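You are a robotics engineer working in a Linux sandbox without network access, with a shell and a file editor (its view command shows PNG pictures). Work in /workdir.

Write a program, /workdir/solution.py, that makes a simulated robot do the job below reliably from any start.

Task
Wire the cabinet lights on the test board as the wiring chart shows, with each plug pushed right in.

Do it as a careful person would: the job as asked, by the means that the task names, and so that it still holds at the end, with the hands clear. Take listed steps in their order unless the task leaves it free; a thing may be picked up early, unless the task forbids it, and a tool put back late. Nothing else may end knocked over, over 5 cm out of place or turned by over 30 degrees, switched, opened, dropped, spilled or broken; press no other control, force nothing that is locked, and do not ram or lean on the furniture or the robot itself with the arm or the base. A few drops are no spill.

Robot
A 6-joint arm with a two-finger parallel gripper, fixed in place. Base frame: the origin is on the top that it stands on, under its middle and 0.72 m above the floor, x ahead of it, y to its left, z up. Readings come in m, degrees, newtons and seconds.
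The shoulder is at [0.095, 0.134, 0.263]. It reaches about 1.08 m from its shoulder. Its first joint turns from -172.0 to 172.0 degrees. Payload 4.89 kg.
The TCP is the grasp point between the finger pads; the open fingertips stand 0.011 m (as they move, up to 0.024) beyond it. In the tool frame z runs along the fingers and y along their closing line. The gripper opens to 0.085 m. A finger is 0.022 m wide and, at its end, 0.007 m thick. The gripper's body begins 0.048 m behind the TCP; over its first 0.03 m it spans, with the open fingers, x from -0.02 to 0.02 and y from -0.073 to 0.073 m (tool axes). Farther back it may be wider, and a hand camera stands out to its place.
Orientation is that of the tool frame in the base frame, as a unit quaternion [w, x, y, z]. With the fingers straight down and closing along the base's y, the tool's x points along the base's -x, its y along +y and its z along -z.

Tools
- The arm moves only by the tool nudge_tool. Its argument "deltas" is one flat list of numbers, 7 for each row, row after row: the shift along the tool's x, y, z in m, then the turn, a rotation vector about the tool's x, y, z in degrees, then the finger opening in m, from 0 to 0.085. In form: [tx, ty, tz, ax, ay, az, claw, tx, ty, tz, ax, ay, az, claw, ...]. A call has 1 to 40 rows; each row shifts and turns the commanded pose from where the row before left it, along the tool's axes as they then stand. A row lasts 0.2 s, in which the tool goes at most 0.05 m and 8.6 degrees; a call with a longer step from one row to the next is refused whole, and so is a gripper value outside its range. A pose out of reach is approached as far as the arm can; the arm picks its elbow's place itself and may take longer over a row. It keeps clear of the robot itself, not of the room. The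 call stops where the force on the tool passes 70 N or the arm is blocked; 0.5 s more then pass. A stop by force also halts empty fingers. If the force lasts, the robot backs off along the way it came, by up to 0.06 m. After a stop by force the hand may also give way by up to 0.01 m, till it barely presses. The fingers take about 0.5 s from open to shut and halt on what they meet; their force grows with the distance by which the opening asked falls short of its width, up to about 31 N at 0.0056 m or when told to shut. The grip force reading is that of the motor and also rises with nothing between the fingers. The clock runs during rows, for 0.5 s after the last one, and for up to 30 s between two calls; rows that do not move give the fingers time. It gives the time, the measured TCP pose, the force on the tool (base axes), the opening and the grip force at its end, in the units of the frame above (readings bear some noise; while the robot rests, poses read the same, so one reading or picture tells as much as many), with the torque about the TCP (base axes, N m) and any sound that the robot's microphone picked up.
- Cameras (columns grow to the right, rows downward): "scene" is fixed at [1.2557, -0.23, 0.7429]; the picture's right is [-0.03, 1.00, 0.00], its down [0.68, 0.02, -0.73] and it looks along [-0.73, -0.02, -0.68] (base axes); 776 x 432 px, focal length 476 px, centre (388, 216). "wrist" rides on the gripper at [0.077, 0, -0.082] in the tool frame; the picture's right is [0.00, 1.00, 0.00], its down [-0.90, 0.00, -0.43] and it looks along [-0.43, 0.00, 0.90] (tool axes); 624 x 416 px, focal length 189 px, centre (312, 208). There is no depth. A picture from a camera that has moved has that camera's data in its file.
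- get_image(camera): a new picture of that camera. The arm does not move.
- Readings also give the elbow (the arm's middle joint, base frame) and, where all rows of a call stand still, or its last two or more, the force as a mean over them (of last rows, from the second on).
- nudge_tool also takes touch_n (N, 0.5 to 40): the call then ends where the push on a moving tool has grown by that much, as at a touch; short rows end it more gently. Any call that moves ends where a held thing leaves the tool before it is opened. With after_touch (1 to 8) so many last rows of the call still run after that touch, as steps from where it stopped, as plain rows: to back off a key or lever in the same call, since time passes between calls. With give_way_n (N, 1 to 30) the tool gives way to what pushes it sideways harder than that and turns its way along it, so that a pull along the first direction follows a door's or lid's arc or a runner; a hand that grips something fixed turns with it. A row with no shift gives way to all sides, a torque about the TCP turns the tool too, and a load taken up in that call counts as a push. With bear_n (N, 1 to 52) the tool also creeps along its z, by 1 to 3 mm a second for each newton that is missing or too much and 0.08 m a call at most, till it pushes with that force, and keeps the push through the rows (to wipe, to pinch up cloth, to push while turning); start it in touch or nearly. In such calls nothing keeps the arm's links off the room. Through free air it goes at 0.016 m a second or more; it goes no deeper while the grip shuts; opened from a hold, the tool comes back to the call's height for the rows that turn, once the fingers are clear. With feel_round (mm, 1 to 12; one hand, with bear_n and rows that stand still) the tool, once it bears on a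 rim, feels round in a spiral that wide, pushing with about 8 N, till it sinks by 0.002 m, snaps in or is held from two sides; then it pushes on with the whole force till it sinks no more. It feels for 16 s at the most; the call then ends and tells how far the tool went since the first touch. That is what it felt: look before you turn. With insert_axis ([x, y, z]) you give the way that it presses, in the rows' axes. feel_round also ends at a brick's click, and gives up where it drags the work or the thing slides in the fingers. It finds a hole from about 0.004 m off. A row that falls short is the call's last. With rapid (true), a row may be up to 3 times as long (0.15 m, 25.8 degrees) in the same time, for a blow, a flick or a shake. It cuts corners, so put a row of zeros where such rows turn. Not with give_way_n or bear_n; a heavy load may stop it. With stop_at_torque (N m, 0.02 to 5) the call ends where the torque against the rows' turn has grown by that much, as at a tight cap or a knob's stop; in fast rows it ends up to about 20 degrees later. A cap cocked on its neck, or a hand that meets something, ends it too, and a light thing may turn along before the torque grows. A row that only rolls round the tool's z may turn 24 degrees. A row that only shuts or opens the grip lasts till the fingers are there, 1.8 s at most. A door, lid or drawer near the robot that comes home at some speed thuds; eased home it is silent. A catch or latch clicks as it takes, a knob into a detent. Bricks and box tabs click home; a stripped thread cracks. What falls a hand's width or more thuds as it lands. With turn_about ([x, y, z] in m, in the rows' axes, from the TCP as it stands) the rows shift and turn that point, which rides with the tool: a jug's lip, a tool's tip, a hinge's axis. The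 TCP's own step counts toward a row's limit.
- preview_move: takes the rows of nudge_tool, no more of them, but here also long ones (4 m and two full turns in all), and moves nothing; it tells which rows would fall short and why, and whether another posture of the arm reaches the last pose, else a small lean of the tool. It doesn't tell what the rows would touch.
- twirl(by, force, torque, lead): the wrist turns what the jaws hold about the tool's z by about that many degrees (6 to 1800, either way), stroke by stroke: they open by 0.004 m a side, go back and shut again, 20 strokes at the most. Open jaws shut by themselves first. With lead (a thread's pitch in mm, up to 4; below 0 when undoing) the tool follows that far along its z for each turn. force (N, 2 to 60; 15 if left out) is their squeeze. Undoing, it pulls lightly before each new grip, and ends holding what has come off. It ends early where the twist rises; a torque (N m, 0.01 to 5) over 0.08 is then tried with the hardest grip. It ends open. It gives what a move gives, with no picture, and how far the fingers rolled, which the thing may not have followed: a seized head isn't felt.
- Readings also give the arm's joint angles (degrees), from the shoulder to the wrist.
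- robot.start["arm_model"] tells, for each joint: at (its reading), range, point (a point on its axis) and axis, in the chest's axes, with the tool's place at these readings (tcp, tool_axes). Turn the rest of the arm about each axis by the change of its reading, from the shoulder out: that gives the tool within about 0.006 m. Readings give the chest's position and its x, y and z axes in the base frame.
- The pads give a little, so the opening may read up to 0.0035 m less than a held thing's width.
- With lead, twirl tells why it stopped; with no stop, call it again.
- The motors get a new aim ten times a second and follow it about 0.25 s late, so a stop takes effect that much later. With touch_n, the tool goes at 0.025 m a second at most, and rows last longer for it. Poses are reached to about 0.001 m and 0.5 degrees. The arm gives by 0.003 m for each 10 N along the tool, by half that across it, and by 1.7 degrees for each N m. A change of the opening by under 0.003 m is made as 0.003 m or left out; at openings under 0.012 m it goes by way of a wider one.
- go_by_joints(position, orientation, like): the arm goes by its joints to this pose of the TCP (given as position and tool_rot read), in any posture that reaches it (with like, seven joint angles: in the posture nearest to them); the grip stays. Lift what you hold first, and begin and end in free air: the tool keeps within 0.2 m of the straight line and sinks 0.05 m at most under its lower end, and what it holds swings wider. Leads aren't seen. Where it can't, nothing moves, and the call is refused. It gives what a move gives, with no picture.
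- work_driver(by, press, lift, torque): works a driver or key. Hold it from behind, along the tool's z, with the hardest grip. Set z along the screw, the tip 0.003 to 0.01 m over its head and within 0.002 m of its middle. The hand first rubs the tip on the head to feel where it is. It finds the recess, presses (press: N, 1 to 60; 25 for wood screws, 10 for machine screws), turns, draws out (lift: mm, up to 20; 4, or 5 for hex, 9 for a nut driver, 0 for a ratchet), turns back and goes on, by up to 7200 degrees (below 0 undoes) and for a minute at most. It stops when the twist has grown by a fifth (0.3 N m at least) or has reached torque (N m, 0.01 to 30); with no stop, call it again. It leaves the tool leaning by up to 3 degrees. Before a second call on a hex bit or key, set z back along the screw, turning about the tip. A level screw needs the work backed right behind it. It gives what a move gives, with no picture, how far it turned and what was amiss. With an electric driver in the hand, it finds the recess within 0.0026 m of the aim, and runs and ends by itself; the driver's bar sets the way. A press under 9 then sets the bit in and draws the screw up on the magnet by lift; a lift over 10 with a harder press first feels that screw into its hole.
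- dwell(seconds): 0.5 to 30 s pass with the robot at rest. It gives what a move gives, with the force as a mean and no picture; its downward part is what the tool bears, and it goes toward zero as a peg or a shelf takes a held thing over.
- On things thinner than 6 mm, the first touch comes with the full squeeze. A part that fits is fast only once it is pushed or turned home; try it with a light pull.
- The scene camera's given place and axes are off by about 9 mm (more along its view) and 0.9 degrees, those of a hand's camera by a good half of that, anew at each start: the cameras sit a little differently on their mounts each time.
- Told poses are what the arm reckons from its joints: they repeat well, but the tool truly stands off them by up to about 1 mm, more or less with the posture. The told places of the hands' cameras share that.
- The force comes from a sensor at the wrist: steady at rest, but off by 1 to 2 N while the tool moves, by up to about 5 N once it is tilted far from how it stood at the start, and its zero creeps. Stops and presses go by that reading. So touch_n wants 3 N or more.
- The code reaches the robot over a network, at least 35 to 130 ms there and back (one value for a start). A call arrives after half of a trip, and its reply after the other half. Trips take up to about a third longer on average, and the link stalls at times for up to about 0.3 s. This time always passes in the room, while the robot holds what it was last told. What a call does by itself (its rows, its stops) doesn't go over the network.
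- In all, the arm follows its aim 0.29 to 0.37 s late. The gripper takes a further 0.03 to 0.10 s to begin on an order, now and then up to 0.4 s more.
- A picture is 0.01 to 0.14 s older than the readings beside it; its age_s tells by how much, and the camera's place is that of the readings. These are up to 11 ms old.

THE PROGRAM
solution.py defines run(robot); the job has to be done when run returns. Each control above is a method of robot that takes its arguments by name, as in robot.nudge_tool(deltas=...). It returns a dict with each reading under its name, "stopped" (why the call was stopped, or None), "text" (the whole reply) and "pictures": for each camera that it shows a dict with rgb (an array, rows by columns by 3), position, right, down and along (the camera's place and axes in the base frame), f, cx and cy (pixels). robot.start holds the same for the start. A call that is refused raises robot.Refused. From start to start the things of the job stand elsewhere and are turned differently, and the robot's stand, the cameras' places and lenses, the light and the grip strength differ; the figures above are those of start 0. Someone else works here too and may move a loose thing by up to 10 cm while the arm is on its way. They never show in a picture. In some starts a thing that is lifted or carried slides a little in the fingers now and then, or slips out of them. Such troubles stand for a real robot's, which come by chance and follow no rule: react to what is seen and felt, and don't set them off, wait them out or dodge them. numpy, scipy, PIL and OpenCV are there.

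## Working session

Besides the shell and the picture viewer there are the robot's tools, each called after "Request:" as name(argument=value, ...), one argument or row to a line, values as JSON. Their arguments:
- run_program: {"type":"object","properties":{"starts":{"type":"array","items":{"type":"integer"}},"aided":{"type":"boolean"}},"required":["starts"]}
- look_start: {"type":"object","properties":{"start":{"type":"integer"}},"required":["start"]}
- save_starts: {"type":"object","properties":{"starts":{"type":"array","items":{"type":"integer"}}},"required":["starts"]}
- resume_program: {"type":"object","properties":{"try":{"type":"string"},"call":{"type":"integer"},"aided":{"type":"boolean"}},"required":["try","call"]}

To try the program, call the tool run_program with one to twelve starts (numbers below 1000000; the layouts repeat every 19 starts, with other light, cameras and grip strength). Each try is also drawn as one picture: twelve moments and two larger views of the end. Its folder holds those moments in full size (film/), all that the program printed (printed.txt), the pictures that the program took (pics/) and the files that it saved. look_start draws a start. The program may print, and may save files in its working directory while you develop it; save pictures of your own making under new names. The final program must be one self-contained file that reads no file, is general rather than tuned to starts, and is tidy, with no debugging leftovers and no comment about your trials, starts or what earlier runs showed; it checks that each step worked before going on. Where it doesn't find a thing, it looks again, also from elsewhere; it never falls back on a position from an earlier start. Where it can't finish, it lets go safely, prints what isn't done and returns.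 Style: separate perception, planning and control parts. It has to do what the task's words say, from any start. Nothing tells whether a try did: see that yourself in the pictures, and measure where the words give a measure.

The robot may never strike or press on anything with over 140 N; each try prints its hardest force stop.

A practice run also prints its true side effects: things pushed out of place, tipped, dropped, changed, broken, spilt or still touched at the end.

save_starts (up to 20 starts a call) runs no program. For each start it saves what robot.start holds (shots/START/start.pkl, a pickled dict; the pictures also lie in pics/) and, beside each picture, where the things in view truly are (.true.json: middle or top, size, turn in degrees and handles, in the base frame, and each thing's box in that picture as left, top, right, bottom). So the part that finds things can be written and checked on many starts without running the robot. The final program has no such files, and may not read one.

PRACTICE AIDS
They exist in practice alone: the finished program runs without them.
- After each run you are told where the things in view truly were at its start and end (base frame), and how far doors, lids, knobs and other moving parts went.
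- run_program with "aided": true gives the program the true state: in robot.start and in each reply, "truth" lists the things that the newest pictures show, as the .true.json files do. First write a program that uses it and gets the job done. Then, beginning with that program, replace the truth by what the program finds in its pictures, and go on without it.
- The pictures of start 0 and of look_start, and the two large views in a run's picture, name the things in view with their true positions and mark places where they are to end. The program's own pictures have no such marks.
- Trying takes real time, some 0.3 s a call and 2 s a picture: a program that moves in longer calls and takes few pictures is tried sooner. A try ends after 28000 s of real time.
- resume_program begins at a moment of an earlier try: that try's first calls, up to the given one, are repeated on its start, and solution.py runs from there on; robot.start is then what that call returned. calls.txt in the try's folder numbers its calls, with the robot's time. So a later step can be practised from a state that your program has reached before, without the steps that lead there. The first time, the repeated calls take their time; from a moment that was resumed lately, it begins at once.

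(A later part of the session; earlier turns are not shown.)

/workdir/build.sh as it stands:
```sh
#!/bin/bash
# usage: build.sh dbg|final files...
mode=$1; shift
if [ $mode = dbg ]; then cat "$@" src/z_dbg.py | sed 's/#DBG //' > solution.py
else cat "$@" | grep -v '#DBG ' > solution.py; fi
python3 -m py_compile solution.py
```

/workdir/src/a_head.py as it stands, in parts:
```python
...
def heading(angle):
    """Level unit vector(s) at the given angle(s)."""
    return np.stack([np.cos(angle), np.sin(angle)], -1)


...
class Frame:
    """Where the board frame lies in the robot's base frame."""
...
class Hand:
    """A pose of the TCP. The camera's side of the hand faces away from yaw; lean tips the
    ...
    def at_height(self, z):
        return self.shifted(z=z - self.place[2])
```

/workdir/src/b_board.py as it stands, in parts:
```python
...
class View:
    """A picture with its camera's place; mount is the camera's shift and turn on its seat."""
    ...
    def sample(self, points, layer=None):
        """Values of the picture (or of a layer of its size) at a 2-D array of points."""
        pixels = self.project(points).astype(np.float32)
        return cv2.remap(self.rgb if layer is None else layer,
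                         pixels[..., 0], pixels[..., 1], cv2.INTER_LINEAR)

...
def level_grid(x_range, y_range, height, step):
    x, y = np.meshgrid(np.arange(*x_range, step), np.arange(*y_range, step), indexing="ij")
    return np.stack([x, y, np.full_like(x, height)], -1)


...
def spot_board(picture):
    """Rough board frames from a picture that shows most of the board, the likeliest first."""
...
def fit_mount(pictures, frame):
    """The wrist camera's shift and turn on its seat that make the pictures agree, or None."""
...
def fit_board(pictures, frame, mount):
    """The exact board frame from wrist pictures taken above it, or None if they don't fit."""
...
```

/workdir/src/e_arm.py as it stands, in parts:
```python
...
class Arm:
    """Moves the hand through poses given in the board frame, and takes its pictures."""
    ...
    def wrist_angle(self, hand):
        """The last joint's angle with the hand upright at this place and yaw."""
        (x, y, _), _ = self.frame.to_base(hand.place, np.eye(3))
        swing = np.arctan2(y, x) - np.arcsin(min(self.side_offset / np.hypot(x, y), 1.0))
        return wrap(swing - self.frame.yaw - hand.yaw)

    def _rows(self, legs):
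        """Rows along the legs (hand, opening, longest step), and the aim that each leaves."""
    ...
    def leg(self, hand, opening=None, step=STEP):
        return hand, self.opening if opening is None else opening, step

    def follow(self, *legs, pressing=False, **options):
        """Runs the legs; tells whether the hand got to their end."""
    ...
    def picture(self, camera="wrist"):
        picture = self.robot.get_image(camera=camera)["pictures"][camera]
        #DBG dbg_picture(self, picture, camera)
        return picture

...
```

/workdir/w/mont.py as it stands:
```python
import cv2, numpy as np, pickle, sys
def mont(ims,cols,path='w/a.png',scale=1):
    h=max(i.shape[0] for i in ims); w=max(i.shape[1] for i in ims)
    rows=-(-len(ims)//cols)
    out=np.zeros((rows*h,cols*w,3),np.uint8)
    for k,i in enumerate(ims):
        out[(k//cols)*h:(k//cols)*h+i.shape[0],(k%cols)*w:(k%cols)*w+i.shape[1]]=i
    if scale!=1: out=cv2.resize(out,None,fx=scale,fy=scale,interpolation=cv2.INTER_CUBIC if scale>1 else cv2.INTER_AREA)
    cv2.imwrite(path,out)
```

View /workdir/w/a.png

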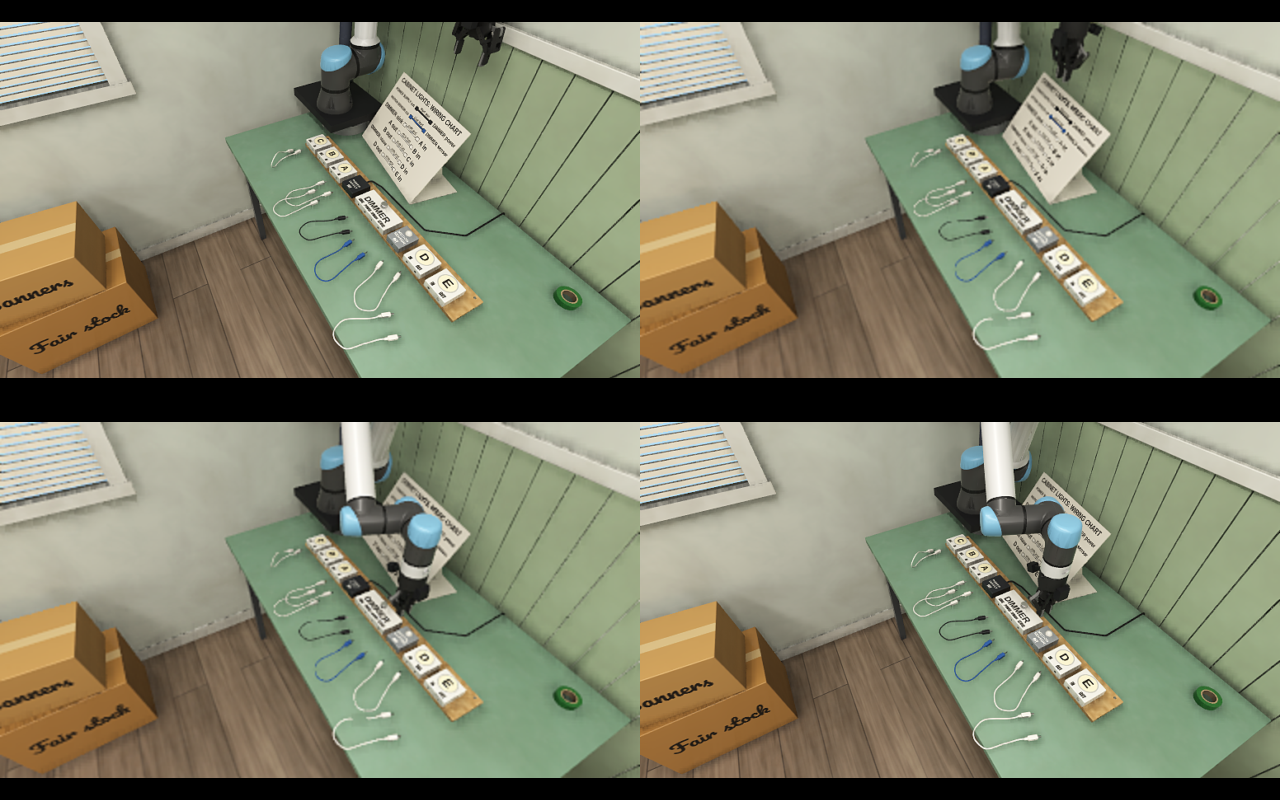

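```bash
cd /workdir && cat runs/008_start19/printed.txt | cut -c1-700; echo; cat runs/008_start26/printed.txt | cut -c1-700; python3 - <<'E'
import pickle,numpy as np
for r in ('19','26'):
    L=pickle.load(open(f'runs/008_start{r}/log.pkl','rb'))
    for e in L: print(e['read']['position'],e['read']['joint angles'],e['read']['elbow'])
E
```

```text
Frame(x=np.float64(0.44254833995936177), y=np.float64(-0.28745166004062267), yaw=np.float64(0.7853981633974483))
  mv t7.5 [41.8, -220.2, 125.0] yaw 0.2 lean -0.1 off [-0.2, -0.2, 0.0] F [-0.2, 0.4, 0.2] w 0.0195  
  pic 0 wrist
  mv t9.5 [42.2, -0.6, 125.0] yaw 0.2 lean -0.1 off [0.2, -0.6, 0.0] F [-0.4, -0.5, 0.1] w 0.0195  
  pic 1 wrist
  mv t11.7 [42.3, 230.0, 125.0] yaw -0.2 lean 0.2 off [0.3, 0.0, 0.0] F [-0.3, -0.4, 0.0] w 0.0195  
  pic 2 wrist
  mv t14.8 [-34.9, -96.8, 124.6] yaw -90.2 lean 0.1 off [0.1, 0.2, -0.4] F [-0.1, 0.2, 0.2] w 0.0195  
  pic 3 wrist
mount [-0.0001688   0.00111385  0.00493252 -0.00369285 -0.00118237 -0.01426185]
Frame(x=np.float64(0.4279569327462438), y=np.float64(-0.2999696675815016), yaw=np.float64(0.7857439991617716))
  mv t19.6 [176.9, 220.3, 160.6] yaw 0.0 lean -0.0 off [-0.1, 0.3, 0.6] F [-0.4, -0.1, -0.1] w 0.0195  
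  pic 4 wrist
  mv t21.8 [176.6, -40.0, 160.1] yaw 0.0 lean -0.1 off [-0.4, 0.0, 0.1] F [-0.1, 0.0, 0.2] w 0.0195  
  pic 5 wrist
  mv t24.0 [176.5, -299.9, 160.1] yaw 0.0 lean -0.1 off [-0.5, 0.1, 0.1] F [-0.2, -0.1, 0.3] w 0.0195  
  pic 6 wrist
  mv t25.6 [176.8, -330.2, 69.9] yaw 0.0 lean -0.1 off [-0.2, -0.2, -0.1] F [-0.3, 0.0, 0.0] w 0.0195  
  pic 7 wrist
  mv t28.0 [177.2, -59.5, 69.6] yaw 0.0 lean -0.1 off [0.2, 0.5, -0.4] F [-0.3, -0.6, 0.2] w 0.0195  
  pic 8 wrist
  mv t30.4 [100.4, -389.8, 161.1] yaw 0.0 lean 0.0 off [0.4, 0.2, 1.1] F [-0.1, -0.1, 0.2] w 0.0195  
0.168 0.12 0.046 would fall short: row 17, 18, 19, 20, 21, 22, 23 (row 17: the arm would meet the robot's body; short by 0.023 m and 0.0 degrees; no clear posture reaches the last pose from here; it does with the tool turned by [-21.0, 21.0, 0.0] degrees about the base axes)
0.2 0.1 0.046 would fall short: row 17, 18, 19, 20, 21, 22 (row 17: the arm would meet the robot's body; short by 0.021 m and 0.0 degrees; no clear posture reaches the last pose from here; it does with the tool turned by [-11.0, 11.0, 0.0] degrees about the base axes)
0.168 0.12 0.01 would fall short: row 17, 18, 19, 20, 21, 22, 23, 24 (row 17: the arm would meet the robot's body; short by 0.023 m and 0.0 degrees; no clear posture reaches the last pose from here; it does with the tool turned by [-21.0, 21.0, 0.0] degrees about the base axes)
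0.2 0.1 0.01 would fall short: row 17, 18, 19, 20, 21, 22, 23 (row 17: the arm would meet the robot's body; short by 0.021 m and 0.0 degrees; no clear posture reaches the last pose from here; it does with the tool turned by [-11.0, 11.0, 0.0] degrees about the base axes)

Frame(x=np.float64(0.2499999999999688), y=np.float64(0.5849999999999693), yaw=np.float64(0.0))
  mv t6.7 [41.4, -220.1, 124.9] yaw -0.1 lean -0.1 off [-0.6, -0.1, -0.1] F [0.0, -0.4, 0.2] w 0.02  
  pic 0 wrist
  mv t8.8 [40.9, 0.0, 125.2] yaw -0.1 lean -0.1 off [-1.1, 0.0, 0.2] F [-0.3, -0.3, 0.4] w 0.02  
  pic 1 wrist
  mv t11.2 [41.0, 229.4, 125.8] yaw -0.1 lean -0.1 off [-1.0, -0.6, 0.8] F [0.1, -0.6, -0.1] w 0.02  
  pic 2 wrist
  mv t14.5 [-34.4, 96.3, 125.1] yaw 90.2 lean -0.4 off [0.6, -0.7, 0.1] F [-0.2, 0.3, 0.4] w 0.02  
  pic 3 wrist
mount [-0.00391802 -0.00238182 -0.00456712  0.0002596   0.00168626  0.00151742]
Frame(x=np.float64(0.23958818746414148), y=np.float64(0.5841480553872853), yaw=np.float64(-0.0003442599090930648))
  mv t19.2 [176.9, 219.7, 160.4] yaw 0.2 lean 0.1 off [-0.1, -0.3, 0.4] F [-0.3, -0.4, -0.3] w 0.02  
  pic 4 wrist
  mv t21.4 [177.0, -40.1, 160.4] yaw 0.4 lean 0.1 off [0.0, -0.1, 0.4] F [-0.6, 0.5, -0.1] w 0.02  
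  pic 5 wrist
  mv t23.8 [176.3, -299.7, 160.9] yaw -0.3 lean -0.0 off [-0.7, 0.3, 0.9] F [-0.3, 0.8, 0.1] w 0.02  
  pic 6 wrist
  mv t25.5 [176.4, -329.3, 70.9] yaw -0.3 lean -0.1 off [-0.6, 0.7, 0.9] F [-0.0, 0.3, 0.4] w 0.02  
  pic 7 wrist
  mv t28.1 [176.3, -59.0, 70.3] yaw 0.2 lean -0.1 off [-0.7, 1.0, 0.3] F [-0.2, -0.5, 0.0] w 0.02  
  pic 8 wrist
  mv t30.6 [100.0, -389.7, 159.5] yaw 0.4 lean -0.2 off [0.0, 0.3, -0.5] F [-0.5, 0.2, 0.2] w 0.02  
0.168 0.12 0.046 would fall short: row 4, 5, 6, 7, 8 (row 4: the arm would meet the robot's body; short by 0.034 m and 0.0 degrees; no clear posture reaches the last pose from here; it does with the tool turned by [0.0, 15.0, 0.0] degrees about the base axes)
0.2 0.1 0.046 would fall short: row 3, 4, 5, 6, 7 (row 3: the arm would meet the robot's body; short by 0.015 m and 0.0 degrees; no clear posture reaches the last pose from here; it does with the tool turned by [0.0, 15.0, 0.0] degrees about the base axes)
0.168 0.12 0.01 would fall short: row 4, 5, 6, 7, 8, 9 (row 4: the arm would meet the robot's body; short by 0.034 m and 0.0 degrees; no clear posture reaches the last pose from here; it does with the tool turned by [0.0, 15.0, 0.0] degrees about the base axes)
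0.2 0.1 0.01 would fall short: row 3, 4, 5, 6, 7, 8 (row 3: the arm would meet the robot's body; short by 0.015 m and 0.0 degrees; no clear posture reaches the last pose from here; it does with the tool turned by [0.0, 15.0, 0.0] degrees about the base axes)
[0.6278, -0.4136, 0.125] [-47.1, 39.2, 0.0, 85.9, 125.1, 89.9, -92.3] [0.2479, -0.1921, 0.5918]
[0.4728, -0.258, 0.125] [-48.1, 16.3, 0.0, 124.5, 140.9, 89.8, -93.2] [0.1451, -0.0841, 0.671]
[0.3098, -0.0949, 0.125] [-50.7, -15.6, 0.0, 156.8, 141.3, 90.2, -95.5] [-0.0069, 0.0929, 0.6721]
[0.4863, -0.3806, 0.1246] [-55.2, 25.4, 0.0, 110.3, 135.6, 90.3, -10.0] [0.1701, -0.146, 0.6469]
[0.3972, -0.0191, 0.1606] [-26.7, -8.6, 0.0, 144.3, 135.7, 89.9, -71.8] [0.0058, 0.0349, 0.6831]
[0.5811, -0.2033, 0.1601] [-35.2, 20.5, 0.0, 110.8, 131.1, 89.9, -80.2] [0.1861, -0.08, 0.661]
[0.7648, -0.3871, 0.1601] [-38.4, 49.9, 0.0, 60.1, 109.9, 89.9, -83.4] [0.3191, -0.197, 0.5372]
[0.7865, -0.4083, 0.0699] [-38.6, 59.8, 0.0, 55.1, 114.7, 89.9, -83.6] [0.3511, -0.224, 0.4772]
[0.5953, -0.2167, 0.0696] [-35.5, 31.9, 0.0, 110.9, 142.8, 89.9, -80.5] [0.2469, -0.1251, 0.624]
[0.2914, 0.3649, 0.1249] [39.6, 10.3, 0.0, 132.9, 143.3, 90.0, 39.7] [0.114, 0.0538, 0.6811]
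[0.2909, 0.585, 0.1252] [56.2, 31.3, 0.0, 100.1, 131.3, 90.1, 56.3] [0.1768, 0.187, 0.6262]
[0.291, 0.8144, 0.1258] [65.1, 58.4, 0.0, 49.0, 107.4, 90.1, 65.2] [0.206, 0.3309, 0.4859]
[0.2156, 0.6813, 0.1251] [66.0, 38.7, 0.0, 86.9, 125.9, 89.8, -24.2] [0.1619, 0.245, 0.595]
[0.4166, 0.8038, 0.1604] [57.3, 63.5, 0.0, 33.9, 97.4, 89.9, 57.1] [0.2601, 0.324, 0.4531]
[0.4166, 0.544, 0.1604] [44.8, 30.6, 0.0, 94.7, 125.4, 89.8, 44.5] [0.2089, 0.1571, 0.629]
[0.4158, 0.2844, 0.1609] [21.7, 8.4, 0.0, 127.2, 135.5, 90.2, 21.9] [0.115, 0.029, 0.6838]
[0.4159, 0.2548, 0.0709] [17.8, 19.5, 0.0, 134.1, 153.6, 90.0, 18.0] [0.1928, 0.0499, 0.6639]
[0.4159, 0.5251, 0.0703] [43.7, 37.1, 0.0, 100.6, 137.7, 90.1, 43.5] [0.2402, 0.1822, 0.6018]
```

```bash
cd /workdir && cat > w/lib.py <<'E'
import pickle,numpy as np,sys,cv2,glob,json
sys.path.insert(0,'/workdir'); sys.path.insert(0,'/workdir/w')
from mont import mont
np.set_printoptions(precision=3,suppress=True,linewidth=200)
import types
def module(*files):
    m=types.ModuleType('S'); sys.modules['S']=m
    src=''.join(open('/workdir/src/'+f).read() for f in files)
    open('/workdir/w/_cat.py','w').write(src)
    exec(compile(src,'/workdir/w/_cat.py','exec'),m.__dict__); return m
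def load(path):
    L=pickle.load(open(path,'rb'))
    for e in L:
        if isinstance(e['pic']['rgb'],bytes): e['pic']['rgb']=cv2.imdecode(np.frombuffer(e['pic']['rgb'],np.uint8),1)
    return L
def bgr(a): return np.ascontiguousarray(np.uint8(np.clip(a,0,255))[...,::-1])
E
cat > w/v1.py <<'E'
from lib import *
S=module('a_head.py','b_board.py')
L=load('runs/008_start26/log.pkl')
ims=[]
for e in L[4:8]:
    v=S.View(e['pic'],S.Frame(*e['frame']),e['mount'])
    g=S.level_grid((-0.05,0.36),(v.place[1]-0.3,v.place[1]+0.3),0.004,0.001)
    ims.append(bgr(v.sample(g)))
mont(ims,2)
E
python3 w/v1.py
```

```text
(no output)
```

View /workdir/w/a.png

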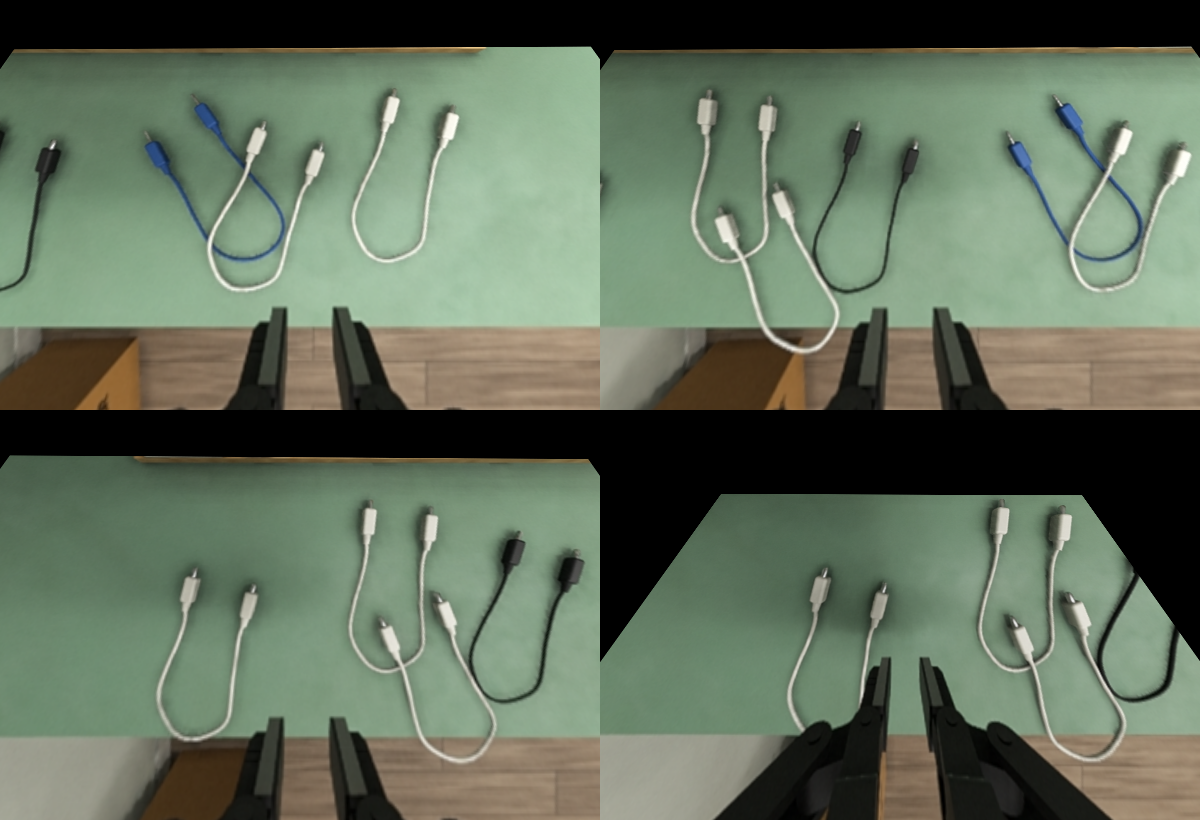

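```bash
cd /workdir && cat > src/z_dbg.py <<'E'


import pickle as _pickle, time as _time
_LOG=[]; _TXT=open('dbg.txt','w')
def dbg(*a): print(*a,file=_TXT,flush=True)
def dbg_move(arm):
    m=arm.reading; p=arm.pose; t=arm.target
    extra={k:v for k,v in m.items() if k in ('heard',)}
    dbg('  mv t%.1f'%m['t'],np.round(p.place*1000,1).tolist(),'yaw %.1f lean %.1f'%(np.degrees(p.yaw),np.degrees(p.lean)),'off',np.round((p.place-t.place)*1000,1).tolist(),'F',np.round(arm.force,1).tolist(),'w',m['width'],m['stopped'] or '',extra or '')
def dbg_picture(arm,picture,camera):
    _LOG.append(dict(pic={k:v for k,v in picture.items()},cam=camera,frame=(arm.frame.x,arm.frame.y,arm.frame.yaw),mount=np.array(arm.mount),read={k:v for k,v in arm.reading.items() if k not in('pictures','text','arm_model')},tag=None))
    dbg('  pic',len(_LOG)-1,camera)
def dbg_tag(*a): _LOG[-1]['tag']=a
def dbg_save():
    for e in _LOG:
        if isinstance(e['pic']['rgb'],np.ndarray) and e['pic']['rgb'].ndim==3: e['pic']['rgb']=cv2.imencode('.png',e['pic']['rgb'])[1].tobytes()
    _pickle.dump(_LOG,open('log.pkl','wb'))
E
cat > src/x_survey.py <<'E'
def run(robot):
  try:
    arm=Arm(robot)
    frames=spot_board(robot.start['pictures']['scene'])
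    arm.frame=frames[0]; dbg(arm.frame, robot.start['position'], robot.start['joint angles'])
    pics=[]
    here=arm.target
    st=lambda y,yaw=0.0: Hand(np.r_[np.array([-0.035,y])+0.077*heading(yaw),0.125],yaw)
    first=st(0.0); top=max(here.place[2],0.30)
    if not arm.follow(arm.leg(here.at_height(top),0.02),arm.leg(first.at_height(0.30),0.02),arm.leg(first,0.02),arm.leg(first,0.02)): return
    pics.append(arm.picture())
    for y in (-0.22,0.23):
        arm.follow(arm.leg(st(y)),arm.leg(st(y))); pics.append(arm.picture())
    h=min((st(0.02*s,s*np.pi/2) for s in (-1,1)),key=lambda h:abs(arm.wrist_angle(h)))
    arm.follow(arm.leg(h),arm.leg(h)); pics.append(arm.picture())
    arm.mount=fit_mount(pics,arm.frame); dbg('mount',arm.mount)
    arm.frame=fit_board(pics[:3],arm.frame,arm.mount); dbg(arm.frame)
    for y in (0.24,-0.03,-0.3):
        h=Hand((0.165,y,0.18)); arm.follow(arm.leg(h),arm.leg(h)); arm.picture()
    for y in (-0.396,-0.339,-0.301):
      for lean in (0,10,20,30,40):
        l=np.radians(lean)
        rows,_=arm._rows([arm.leg(Hand((0.15,-0.3,0.1),0,l)),arm.leg(Hand((0.06,y,0.08),0,l)),arm.leg(Hand((0.05,y,0.046),0,l)),arm.leg(Hand((0.016,y,0.046),0,l)),arm.leg(Hand((0.016,y,0.09),0,l))])
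        t=robot.preview_move(deltas=[float(v) for r in rows for v in r])['text']
        dbg(y,lean,len(rows),t)
        if 'short' not in t: break
  finally:
    dbg_save()
E
./build.sh dbg src/a_head.py src/b_board.py src/e_arm.py src/x_survey.py
```

```text
(no output)
```

Request:
run_program(
  starts=[20,21,22,23,24,25,27,28,29],
)

```text
start 20: the program ran to its end; ended at 27 s after 19 calls; force stops 0; side effects: none; picture: runs/009_start20/film.png
truly, at the start (base frame, m): white lead middle [0.446, 0.19, 0.002]; white plug middle [0.352, 0.173, 0.006], turned 82.0 degrees; white plug middle [0.361, 0.232, 0.006], turned 82.0 degrees; white lead middle [0.35, 0.265, 0.002]; white plug middle [0.259, 0.29, 0.006], turned 56.0 degrees; white plug middle [0.292, 0.34, 0.006], turned 56.0 degrees; white lead middle [0.341, 0.418, 0.002]; white plug middle [0.249, 0.394, 0.006], turned 86.0 degrees; white plug middle [0.253, 0.454, 0.006], turned 86.0 degrees; black lead middle [0.349, 0.586, 0.002]; black plug middle [0.273, 0.528, 0.006], turned 109.0 degrees; black plug middle [0.254, 0.585, 0.006], turned 109.0 degrees; blue lead middle [0.394, 0.639, 0.004]; blue plug middle [0.298, 0.648, 0.006], turned 65.0 degrees; blue plug middle [0.321, 0.704, 0.006], turned 67.0 degrees; white lead middle [0.401, 0.79, 0.002]
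truly, at the end (base frame, m): white lead middle [0.446, 0.19, 0.002]; white plug middle [0.352, 0.173, 0.006], turned 82.0 degrees; white plug middle [0.361, 0.232, 0.006], turned 82.0 degrees; white lead middle [0.35, 0.265, 0.002]; white plug middle [0.259, 0.29, 0.006], turned 56.0 degrees; white plug middle [0.292, 0.34, 0.006], turned 56.0 degrees; white lead middle [0.341, 0.418, 0.002]; white plug middle [0.249, 0.394, 0.006], turned 86.0 degrees; white plug middle [0.253, 0.454, 0.006], turned 86.0 degrees; black lead middle [0.349, 0.586, 0.002]; black plug middle [0.273, 0.528, 0.006], turned 109.0 degrees; black plug middle [0.254, 0.585, 0.006], turned 109.0 degrees; blue lead middle [0.394, 0.639, 0.004]; blue plug middle [0.298, 0.648, 0.006], turned 65.0 degrees; blue plug middle [0.321, 0.704, 0.006], turned 67.0 degrees; white lead middle [0.401, 0.79, 0.002]

start 21: the simulator could not run this start; take another

start 22: the program ran to its end; ended at 26 s after 20 calls; force stops 0; side effects: none; picture: runs/009_start22/film.png
truly, at the start (base frame, m): white lead middle [0.378, 0.125, 0.027]; white plug middle [0.314, 0.085, 0.011], turned 22.0 degrees; white plug middle [0.288, 0.1, 0.006], turned -43.0 degrees; white lead middle [0.441, 0.351, 0.004]; white plug middle [0.343, 0.33, 0.006], turned 88.0 degrees; white plug middle [0.36, 0.382, 0.006], turned 90.0 degrees; white lead middle [0.385, 0.328, 0.002]; white plug middle [0.293, 0.307, 0.006], turned 84.0 degrees; white plug middle [0.299, 0.367, 0.006], turned 84.0 degrees; black lead middle [0.407, 0.488, 0.002]; black plug middle [0.312, 0.488, 0.006], turned 72.0 degrees; black plug middle [0.331, 0.545, 0.006], turned 72.0 degrees; blue lead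 middle [0.432, 0.63, 0.002]; blue plug middle [0.345, 0.586, 0.006], turned 99.0 degrees; blue plug middle [0.336, 0.645, 0.006], turned 99.0 degrees; white lead middle [0.38, 0.759, 0.002]
truly, at the end (base frame, m): white lead middle [0.378, 0.125, 0.027]; white plug middle [0.314, 0.085, 0.011], turned 22.0 degrees; white plug middle [0.288, 0.1, 0.006], turned -43.0 degrees; white lead middle [0.441, 0.351, 0.004]; white plug middle [0.343, 0.33, 0.006], turned 88.0 degrees; white plug middle [0.36, 0.382, 0.006], turned 90.0 degrees; white lead middle [0.385, 0.328, 0.002]; white plug middle [0.293, 0.307, 0.006], turned 84.0 degrees; white plug middle [0.299, 0.367, 0.006], turned 84.0 degrees; black lead middle [0.407, 0.488, 0.002]; black plug middle [0.312, 0.488, 0.006], turned 72.0 degrees; black plug middle [0.331, 0.545, 0.006], turned 72.0 degrees; blue lead middle [0.432, 0.63, 0.002]; blue plug middle [0.345, 0.586, 0.006], turned 99.0 degrees; blue plug middle [0.336, 0.645, 0.006], turned 99.0 degrees; white lead middle [0.38, 0.759, 0.002]

start 23: the program ran to its end; ended at 26 s after 23 calls; force stops 0; side effects: none; picture: runs/009_start23/film.png
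truly, at the start (base frame, m): white lead middle [0.404, 0.136, 0.002]; white plug middle [0.309, 0.142, 0.006], turned 68.0 degrees; white plug middle [0.332, 0.198, 0.006], turned 68.0 degrees; white lead middle [0.341, 0.277, 0.002]; white plug middle [0.248, 0.255, 0.006], turned 85.0 degrees; white plug middle [0.254, 0.315, 0.006], turned 85.0 degrees; white lead middle [0.397, 0.405, 0.002]; white plug middle [0.309, 0.369, 0.006], turned 94.0 degrees; white plug middle [0.305, 0.429, 0.006], turned 94.0 degrees; black lead middle [0.373, 0.483, 0.002]; black plug middle [0.278, 0.474, 0.006], turned 77.0 degrees; black plug middle [0.291, 0.532, 0.006], turned 77.0 degrees; blue lead middle [0.369, 0.58, 0.002]; blue plug middle [0.272, 0.584, 0.006], turned 70.0 degrees; blue plug middle [0.293, 0.64, 0.006], turned 70.0 degrees; white lead middle [0.361, 0.763, 0.002]
truly, at the end (base frame, m): white lead middle [0.404, 0.136, 0.002]; white plug middle [0.309, 0.142, 0.006], turned 68.0 degrees; white plug middle [0.332, 0.198, 0.006], turned 68.0 degrees; white lead middle [0.341, 0.277, 0.002]; white plug middle [0.248, 0.255, 0.006], turned 85.0 degrees; white plug middle [0.254, 0.315, 0.006], turned 85.0 degrees; white lead middle [0.397, 0.405, 0.002]; white plug middle [0.309, 0.369, 0.006], turned 94.0 degrees; white plug middle [0.305, 0.429, 0.006], turned 94.0 degrees; black lead middle [0.373, 0.483, 0.002]; black plug middle [0.278, 0.474, 0.006], turned 77.0 degrees; black plug middle [0.291, 0.532, 0.006], turned 77.0 degrees; blue lead middle [0.369, 0.58, 0.002]; blue plug middle [0.272, 0.584, 0.006], turned 70.0 degrees; blue plug middle [0.293, 0.64, 0.006], turned 70.0 degrees; white lead middle [0.361, 0.763, 0.002]

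start 24: the program ran to its end; ended at 25 s after 23 calls; force stops 0; side effects: none; picture: runs/009_start24/film.png
truly, at the start (base frame, m): white lead middle [0.398, 0.162, 0.003]; white plug middle [0.33, 0.094, 0.006], turned 119.0 degrees; white plug middle [0.305, 0.148, 0.006], turned 116.0 degrees; white lead middle [0.374, 0.24, 0.002]; white plug middle [0.281, 0.228, 0.006], turned 81.0 degrees; white plug middle [0.291, 0.287, 0.006], turned 78.0 degrees; white lead middle [0.337, 0.387, 0.002]; white plug middle [0.257, 0.336, 0.006], turned 104.0 degrees; white plug middle [0.243, 0.394, 0.006], turned 104.0 degrees; black lead middle [0.39, 0.487, 0.002]; black plug middle [0.302, 0.451, 0.006], turned 94.0 degrees; black plug middle [0.298, 0.511, 0.006], turned 94.0 degrees; blue lead middle [0.361, 0.643, 0.002]; blue plug middle [0.29, 0.577, 0.006], turned 115.0 degrees; blue plug middle [0.265, 0.631, 0.006], turned 115.0 degrees; white lead middle [0.321, 0.741, 0.002]
truly, at the end (base frame, m): white lead middle [0.398, 0.162, 0.003]; white plug middle [0.33, 0.094, 0.006], turned 119.0 degrees; white plug middle [0.305, 0.148, 0.006], turned 116.0 degrees; white lead middle [0.374, 0.24, 0.002]; white plug middle [0.281, 0.228, 0.006], turned 81.0 degrees; white plug middle [0.291, 0.287, 0.006], turned 78.0 degrees; white lead middle [0.337, 0.387, 0.002]; white plug middle [0.257, 0.336, 0.006], turned 104.0 degrees; white plug middle [0.243, 0.394, 0.006], turned 104.0 degrees; black lead middle [0.39, 0.487, 0.002]; black plug middle [0.302, 0.451, 0.006], turned 94.0 degrees; black plug middle [0.298, 0.511, 0.006], turned 94.0 degrees; blue lead middle [0.361, 0.643, 0.002]; blue plug middle [0.29, 0.577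, 0.006], turned 115.0 degrees; blue plug middle [0.265, 0.631, 0.006], turned 115.0 degrees; white lead middle [0.321, 0.741, 0.002]

start 25: the program ran to its end; ended at 26 s after 23 calls; force stops 0; side effects: none; picture: runs/009_start25/film.png
truly, at the start (base frame, m): white lead middle [0.36, 0.129, 0.002]; white plug middle [0.276, 0.084, 0.006], turned 100.0 degrees; white plug middle [0.266, 0.143, 0.006], turned 100.0 degrees; white lead middle [0.442, 0.326, 0.003]; white plug middle [0.349, 0.312, 0.006], turned 79.0 degrees; white plug middle [0.359, 0.371, 0.006], turned 80.0 degrees; white lead middle [0.37, 0.323, 0.002]; white plug middle [0.275, 0.315, 0.006], turned 76.0 degrees; white plug middle [0.29, 0.374, 0.006], turned 76.0 degrees; black lead middle [0.321, 0.472, 0.002]; black plug middle [0.232, 0.439, 0.006], turned 92.0 degrees; black plug middle [0.23, 0.499, 0.006], turned 92.0 degrees; blue lead middle [0.347, 0.625, 0.002]; blue plug middle [0.262, 0.578, 0.006], turned 101.0 degrees; blue plug middle [0.25, 0.636, 0.006], turned 101.0 degrees; white lead middle [0.395, 0.772, 0.002]
truly, at the end (base frame, m): white lead middle [0.36, 0.129, 0.002]; white plug middle [0.276, 0.084, 0.006], turned 100.0 degrees; white plug middle [0.266, 0.143, 0.006], turned 100.0 degrees; white lead middle [0.442, 0.326, 0.003]; white plug middle [0.349, 0.312, 0.006], turned 79.0 degrees; white plug middle [0.359, 0.371, 0.006], turned 80.0 degrees; white lead middle [0.37, 0.323, 0.002]; white plug middle [0.275, 0.315, 0.006], turned 76.0 degrees; white plug middle [0.29, 0.374, 0.006], turned 76.0 degrees; black lead middle [0.321, 0.472, 0.002]; black plug middle [0.232, 0.439, 0.006], turned 92.0 degrees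; black plug middle [0.23, 0.499, 0.006], turned 92.0 degrees; blue lead middle [0.347, 0.625, 0.002]; blue plug middle [0.262, 0.578, 0.006], turned 101.0 degrees; blue plug middle [0.25, 0.636, 0.006], turned 101.0 degrees; white lead middle [0.395, 0.772, 0.002]

start 27: the program ran to its end; ended at 24 s after 18 calls; force stops 0; side effects: none; picture: runs/009_start27/film.png
truly, at the start (base frame, m): white lead middle [0.459, 0.245, 0.002]; white plug middle [0.392, 0.177, 0.006], turned 117.0 degrees; white plug middle [0.365, 0.23, 0.006], turned 117.0 degrees; white lead middle [0.415, 0.35, 0.002]; white plug middle [0.349, 0.282, 0.006], turned 118.0 degrees; white plug middle [0.321, 0.335, 0.006], turned 118.0 degrees; white lead middle [0.445, 0.415, 0.004]; white plug middle [0.352, 0.432, 0.006], turned 59.0 degrees; white plug middle [0.38, 0.486, 0.006], turned 61.0 degrees; black lead middle [0.421, 0.559, 0.002]; black plug middle [0.327, 0.542, 0.006], turned 82.0 degrees; black plug middle [0.336, 0.602, 0.006], turned 82.0 degrees; blue lead middle [0.424, 0.655, 0.002]; blue plug middle [0.327, 0.656, 0.006], turned 72.0 degrees; blue plug middle [0.346, 0.713, 0.006], turned 72.0 degrees; white lead middle [0.498, 0.694, 0.003]
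truly, at the end (base frame, m): white lead middle [0.459, 0.245, 0.002]; white plug middle [0.392, 0.177, 0.006], turned 117.0 degrees; white plug middle [0.365, 0.23, 0.006], turned 117.0 degrees; white lead middle [0.415, 0.35, 0.002]; white plug middle [0.349, 0.282, 0.006], turned 118.0 degrees; white plug middle [0.321, 0.335, 0.006], turned 118.0 degrees; white lead middle [0.445, 0.415, 0.004]; white plug middle [0.352, 0.432, 0.006], turned 59.0 degrees; white plug middle [0.38, 0.486, 0.006], turned 61.0 degrees; black lead middle [0.421, 0.559, 0.002]; black plug middle [0.327, 0.542, 0.006], turned 82.0 degrees; black plug middle [0.336, 0.602, 0.006], turned 82.0 degrees; blue lead middle [0.424, 0.655, 0.002]; blue plug middle [0.327, 0.656, 0.006], turned 72.0 degrees; blue plug middle [0.346, 0.713, 0.006], turned 72.0 degrees; white lead middle [0.498, 0.694, 0.003]

start 28: the program ran to its end; ended at 23 s after 19 calls; force stops 0; side effects: none; picture: runs/009_start28/film.png
truly, at the start (base frame, m): white lead middle [0.343, 0.188, 0.002]; white plug middle [0.269, 0.128, 0.006], turned 111.0 degrees; white plug middle [0.248, 0.184, 0.006], turned 111.0 degrees; white lead middle [0.35, 0.299, 0.002]; white plug middle [0.255, 0.307, 0.006], turned 67.0 degrees; white plug middle [0.279, 0.362, 0.006], turned 67.0 degrees; white lead middle [0.398, 0.433, 0.002]; white plug middle [0.303, 0.421, 0.006], turned 79.0 degrees; white plug middle [0.315, 0.48, 0.006], turned 79.0 degrees; black lead middle [0.368, 0.552, 0.002]; black plug middle [0.28, 0.516, 0.006], turned 93.0 degrees; black plug middle [0.277, 0.576, 0.006], turned 93.0 degrees; blue lead middle [0.407, 0.65, 0.002]; blue plug middle [0.31, 0.638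, 0.006], turned 79.0 degrees; blue plug middle [0.322, 0.697, 0.006], turned 79.0 degrees; white lead middle [0.35, 0.754, 0.002]
truly, at the end (base frame, m): white lead middle [0.343, 0.188, 0.002]; white plug middle [0.269, 0.128, 0.006], turned 111.0 degrees; white plug middle [0.248, 0.184, 0.006], turned 111.0 degrees; white lead middle [0.35, 0.299, 0.002]; white plug middle [0.255, 0.307, 0.006], turned 67.0 degrees; white plug middle [0.279, 0.362, 0.006], turned 67.0 degrees; white lead middle [0.398, 0.433, 0.002]; white plug middle [0.303, 0.421, 0.006], turned 79.0 degrees; white plug middle [0.315, 0.48, 0.006], turned 79.0 degrees; black lead middle [0.368, 0.552, 0.002]; black plug middle [0.28, 0.516, 0.006], turned 93.0 degrees; black plug middle [0.277, 0.576, 0.006], turned 93.0 degrees; blue lead middle [0.407, 0.65, 0.002]; blue plug middle [0.31, 0.638, 0.006], turned 79.0 degrees; blue plug middle [0.322, 0.697, 0.006], turned 79.0 degrees; white lead middle [0.35, 0.754, 0.002]

start 29: the program ran to its end; ended at 24 s after 21 calls; force stops 0; side effects: none; picture: runs/009_start29/film.png
truly, at the start (base frame, m): white lead middle [0.34, 0.212, 0.002]; white plug middle [0.251, 0.181, 0.006], turned 92.0 degrees; white plug middle [0.249, 0.241, 0.006], turned 91.0 degrees; white lead middle [0.363, 0.296, 0.003]; white plug middle [0.267, 0.301, 0.006], turned 69.0 degrees; white plug middle [0.291, 0.356, 0.006], turned 68.0 degrees; white lead middle [0.288, 0.383, 0.002]; white plug middle [0.194, 0.398, 0.006], turned 63.0 degrees; white plug middle [0.222, 0.451, 0.006], turned 63.0 degrees; black lead middle [0.326, 0.606, 0.002]; black plug middle [0.265, 0.534, 0.006], turned 121.0 degrees; black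 plug middle [0.234, 0.585, 0.006], turned 121.0 degrees; blue lead middle [0.346, 0.7, 0.002]; blue plug middle [0.263, 0.649, 0.006], turned 103.0 degrees; blue plug middle [0.249, 0.708, 0.006], turned 103.0 degrees; white lead middle [0.29, 0.822, 0.002]
truly, at the end (base frame, m): white lead middle [0.34, 0.212, 0.002]; white plug middle [0.251, 0.181, 0.006], turned 92.0 degrees; white plug middle [0.249, 0.241, 0.006], turned 91.0 degrees; white lead middle [0.363, 0.296, 0.003]; white plug middle [0.267, 0.301, 0.006], turned 69.0 degrees; white plug middle [0.291, 0.356, 0.006], turned 68.0 degrees; white lead middle [0.288, 0.383, 0.002]; white plug middle [0.194, 0.398, 0.006], turned 63.0 degrees; white plug middle [0.222, 0.451, 0.006], turned 63.0 degrees; black lead middle [0.326, 0.606, 0.002]; black plug middle [0.265, 0.534, 0.006], turned 121.0 degrees; black plug middle [0.234, 0.585, 0.006], turned 121.0 degrees; blue lead middle [0.346, 0.7, 0.002]; blue plug middle [0.263, 0.649, 0.006], turned 103.0 degrees; blue plug middle [0.249, 0.708, 0.006], turned 103.0 degrees; white lead middle [0.29, 0.822, 0.002]
```

```bash
cd /workdir && for d in runs/009_start*; do echo $d; grep -v '^  ' $d/dbg.txt | sed 's/np.float64//g' | cut -c1-260 | sed 's/would fall short: row [0-9, ]*//'; done
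```

```text
runs/009_start20
Frame(x=(0.18999999999997008), y=(0.5849999999999693), yaw=(0.0)) [0.4369, 0.3814, 0.34] [30.9, 5.6, 0.0, 99.8, 105.4, 90.0, 30.9]
mount [-0.00016252 -0.00537721  0.00134516 -0.00509291  0.01051251 -0.00186672]
Frame(x=(0.18786414632242823), y=(0.5853426237052572), yaw=(-0.00017292369502619744))
-0.396 0 8 (row 5: the arm would meet the robot's body; short by 0.004 m and 0.0 degrees; no clear posture reaches the last pose from here; it does with the tool turned by [-15.0, 0.0, 0.0] degrees about the base axes)
-0.396 10 8 (row 7: the arm would meet the robot's body; short by 0.017 m and 0.0 degrees; another posture of the arm reaches the last pose)
-0.396 20 9 every row is in reach
-0.339 0 8 every row is in reach
-0.301 0 8 every row is in reach
runs/009_start22
Frame(x=(0.21999999999996944), y=(0.5299999999999705), yaw=(0.0)) [-0.1005, 0.4628, 0.4516] [93.2, -2.8, 0.0, 91.9, 89.0, 90.0, 93.4]
mount [-0.00560066 -0.00376886  0.00648911  0.00228573  0.00505464  0.0008294 ]
Frame(x=(0.23827742366578558), y=(0.5352597446417992), yaw=(-0.0025462597684607078))
-0.396 0 8 (row 6: the arm would meet the robot's body; short by 0.027 m and 0.0 degrees; no clear posture reaches the last pose from here; it does with the tool turned by [-15.0, 0.0, 0.0] degrees about the base axes)
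-0.396 10 8 (row 7: the arm would meet the robot's body; short by 0.004 m and 0.0 degrees; another posture of the arm reaches the last pose)
-0.396 20 9 every row is in reach
-0.339 0 8 (row 7: the arm would meet the robot's body; short by 0.006 m and 0.0 degrees; another posture of the arm reaches the last pose)
-0.339 10 8 every row is in reach
-0.301 0 8 every row is in reach
runs/009_start23
Frame(x=(0.19999999999996987), y=(0.5349999999999704), yaw=(0.0)) [0.4457, 0.3397, 0.3653] [26.1, 1.8, 0.0, 100.0, 101.8, 90.0, 26.1]
mount [-0.00177025 -0.00395738  0.00175425 -0.01760207 -0.00706549  0.0001787 ]
Frame(x=(0.1882444219762579), y=(0.5353482656052237), yaw=(0.0008863095057182343))
-0.396 0 8 (row 5: the arm would meet the robot's body; short by 0.039 m and 0.0 degrees; no clear posture reaches the last pose from here; it does with the tool turned by [-11.0, -11.0, 0.0] degrees about the base axes)
-0.396 10 8 (row 6: the arm would meet the robot's body; short by 0.035 m and 0.0 degrees; no clear posture reaches the last pose from here; it does with the tool turned by [-15.0, 0.0, 3.0] degrees about the base axes)
-0.396 20 9 (row 8: the arm would meet the robot's body; short by 0.011 m and 0.0 degrees; another posture of the arm reaches the last pose)
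-0.396 30 10 every row is in reach
-0.339 0 8 (row 6: the arm would meet the robot's body; short by 0.034 m and 0.0 degrees; no clear posture reaches the last pose from here; it does with the tool turned by [-15.0, 0.0, 0.0] degrees about the base axes)
-0.339 10 8 (row 7: the arm would meet the robot's body; short by 0.011 m and 0.0 degrees; another posture of the arm reaches the last pose)
-0.339 20 9 every row is in reach
-0.301 0 8 (row 7: the arm would meet the robot's body; short by 0.011 m and 0.0 degrees; another posture of the arm reaches the last pose)
-0.301 10 8 every row is in reach
runs/009_start24
Frame(x=(0.19999999999996987), y=(0.55499999999997), yaw=(0.0)) [0.3487, 0.2978, 0.2683] [27.0, -8.0, 0.0, 124.3, 116.3, 90.0, 27.1]
mount [-0.00464884 -0.0033406  -0.00320706  0.00149492 -0.00181159  0.00601818]
Frame(x=(0.189089334529527), y=(0.534282270142157), yaw=(-0.00032769970160105273))
-0.396 0 8 (row 5: the arm would meet the robot's body; short by 0.037 m and 0.0 degrees; no clear posture reaches the last pose from here; it does with the tool turned by [-11.0, -11.0, 0.0] degrees about the base axes)
-0.396 10 8 (row 6: the arm would meet the robot's body; short by 0.035 m and 0.0 degrees; no clear posture reaches the last pose from here; it does with the tool turned by [-15.0, 0.0, 3.0] degrees about the base axes)
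-0.396 20 9 (row 8: the arm would meet the robot's body; short by 0.01 m and 0.0 degrees; another posture of the arm reaches the last pose)
-0.396 30 10 every row is in reach
-0.339 0 8 (row 6: the arm would meet the robot's body; short by 0.035 m and 0.0 degrees; no clear posture reaches the last pose from here; it does with the tool turned by [-15.0, 0.0, 0.0] degrees about the base axes)
-0.339 10 8 (row 7: the arm would meet the robot's body; short by 0.01 m and 0.0 degrees; another posture of the arm reaches the last pose)
-0.339 20 9 every row is in reach
-0.301 0 8 (row 7: the arm would meet the robot's body; short by 0.011 m and 0.0 degrees; another posture of the arm reaches the last pose)
-0.301 10 8 every row is in reach
runs/009_start25
Frame(x=(0.18236446413389443), y=(0.5495813430478682), yaw=(-0.034906585039886195)) [0.3001, 0.5736, 0.3476] [54.9, 16.9, 0.0, 84.9, 101.8, 90.0, 54.9]
mount [-2.23864734e-03 -3.12969760e-03  3.37493544e-03 -1.44704246e-06
 -1.08082547e-02  1.69648668e-04]
Frame(x=(0.18844541801248166), y=(0.5353722561628677), yaw=(-0.0008207908230882259))
-0.396 0 8 (row 5: the arm would meet the robot's body; short by 0.037 m and 0.0 degrees; no clear posture reaches the last pose from here; it does with the tool turned by [-11.0, 11.0, 0.0] degrees about the base axes)
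-0.396 10 8 (row 6: the arm would meet the robot's body; short by 0.034 m and 0.0 degrees; no clear posture reaches the last pose from here; it does with the tool turned by [-15.0, 0.0, 3.0] degrees about the base axes)
-0.396 20 9 (row 8: the arm would meet the robot's body; short by 0.01 m and 0.0 degrees; another posture of the arm reaches the last pose)
-0.396 30 10 every row is in reach
-0.339 0 8 (row 6: the arm would meet the robot's body; short by 0.034 m and 0.0 degrees; no clear posture reaches the last pose from here; it does with the tool turned by [-15.0, 0.0, 0.0] degrees about the base axes)
-0.339 10 8 (row 7: the arm would meet the robot's body; short by 0.009 m and 0.0 degrees; another posture of the arm reaches the last pose)
-0.339 20 9 every row is in reach
-0.301 0 8 (row 7: the arm would meet the robot's body; short by 0.01 m and 0.0 degrees; another posture of the arm reaches the last pose)
-0.301 10 8 every row is in reach
runs/009_start27
Frame(x=(0.25870488054050533), y=(0.5923671844793845), yaw=(-0.017453292519943098)) [0.2359, 0.5087, 0.3329] [56.5, 6.1, 0.0, 100.3, 106.4, 90.0, 56.6]
mount [ 0.00318564 -0.00364943  0.0103797   0.0006112   0.00171202 -0.00522481]
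Frame(x=(0.24025805936913652), y=(0.5858778660339699), yaw=(-0.00038194297434058805))
-0.396 0 8 (row 7: the arm would meet the robot's body; short by 0.01 m and 0.0 degrees; another posture of the arm reaches the last pose)
-0.396 10 8 every row is in reach
-0.339 0 8 every row is in reach
-0.301 0 8 every row is in reach
runs/009_start28
Frame(x=(0.19499999999996998), y=(0.55499999999997), yaw=(0.0)) [0.2283, 0.6055, 0.3024] [62.2, 19.3, 0.0, 88.5, 107.9, 90.0, 62.2]
mount [-1.07634114e-03  9.80620522e-04 -3.49030224e-05 -5.54232659e-03
 -3.29917262e-03 -3.49817764e-03]
Frame(x=(0.1880965225284903), y=(0.5852796082925332), yaw=(0.00013026227571573737))
-0.396 0 8 (row 5: the arm would meet the robot's body; short by 0.004 m and 0.0 degrees; no clear posture reaches the last pose from here; it does with the tool turned by [-15.0, 0.0, 0.0] degrees about the base axes)
-0.396 10 8 (row 7: the arm would meet the robot's body; short by 0.016 m and 0.0 degrees; another posture of the arm reaches the last pose)
-0.396 20 9 every row is in reach
-0.339 0 8 every row is in reach
-0.301 0 8 every row is in reach
runs/009_start29
Frame(x=(0.13999999999997115), y=(0.5749999999999695), yaw=(0.0)) [0.2611, 0.5002, 0.3577] [53.7, 5.4, 0.0, 97.3, 102.7, 90.0, 53.7]
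mount [ 0.00025568 -0.00269806  0.01396092  0.00500461 -0.00585647  0.00089554]
Frame(x=(0.13835684473992996), y=(0.5858566975630035), yaw=(0.0010670506155365845))
-0.396 0 8 (row 5: the arm would meet the robot's body; short by 0.036 m and 0.0 degrees; another posture of the arm reaches the last pose)
-0.396 10 8 (row 5: the arm would meet the robot's body; short by 0.007 m and 0.0 degrees; no clear posture reaches the last pose from here; it does with the tool turned by [-15.0, 0.0, 3.0] degrees about the base axes)
-0.396 20 9 (row 8: the arm would meet the robot's body; short by 0.023 m and 0.0 degrees; another posture of the arm reaches the last pose)
-0.396 30 10 every row is in reach
-0.339 0 8 (row 6: the arm would meet the robot's body; short by 0.006 m and 0.0 degrees; no clear posture reaches the last pose from here; it does with the tool turned by [-15.0, 0.0, 0.0] degrees about the base axes)
-0.339 10 8 every row is in reach
-0.301 0 8 every row is in reach
```

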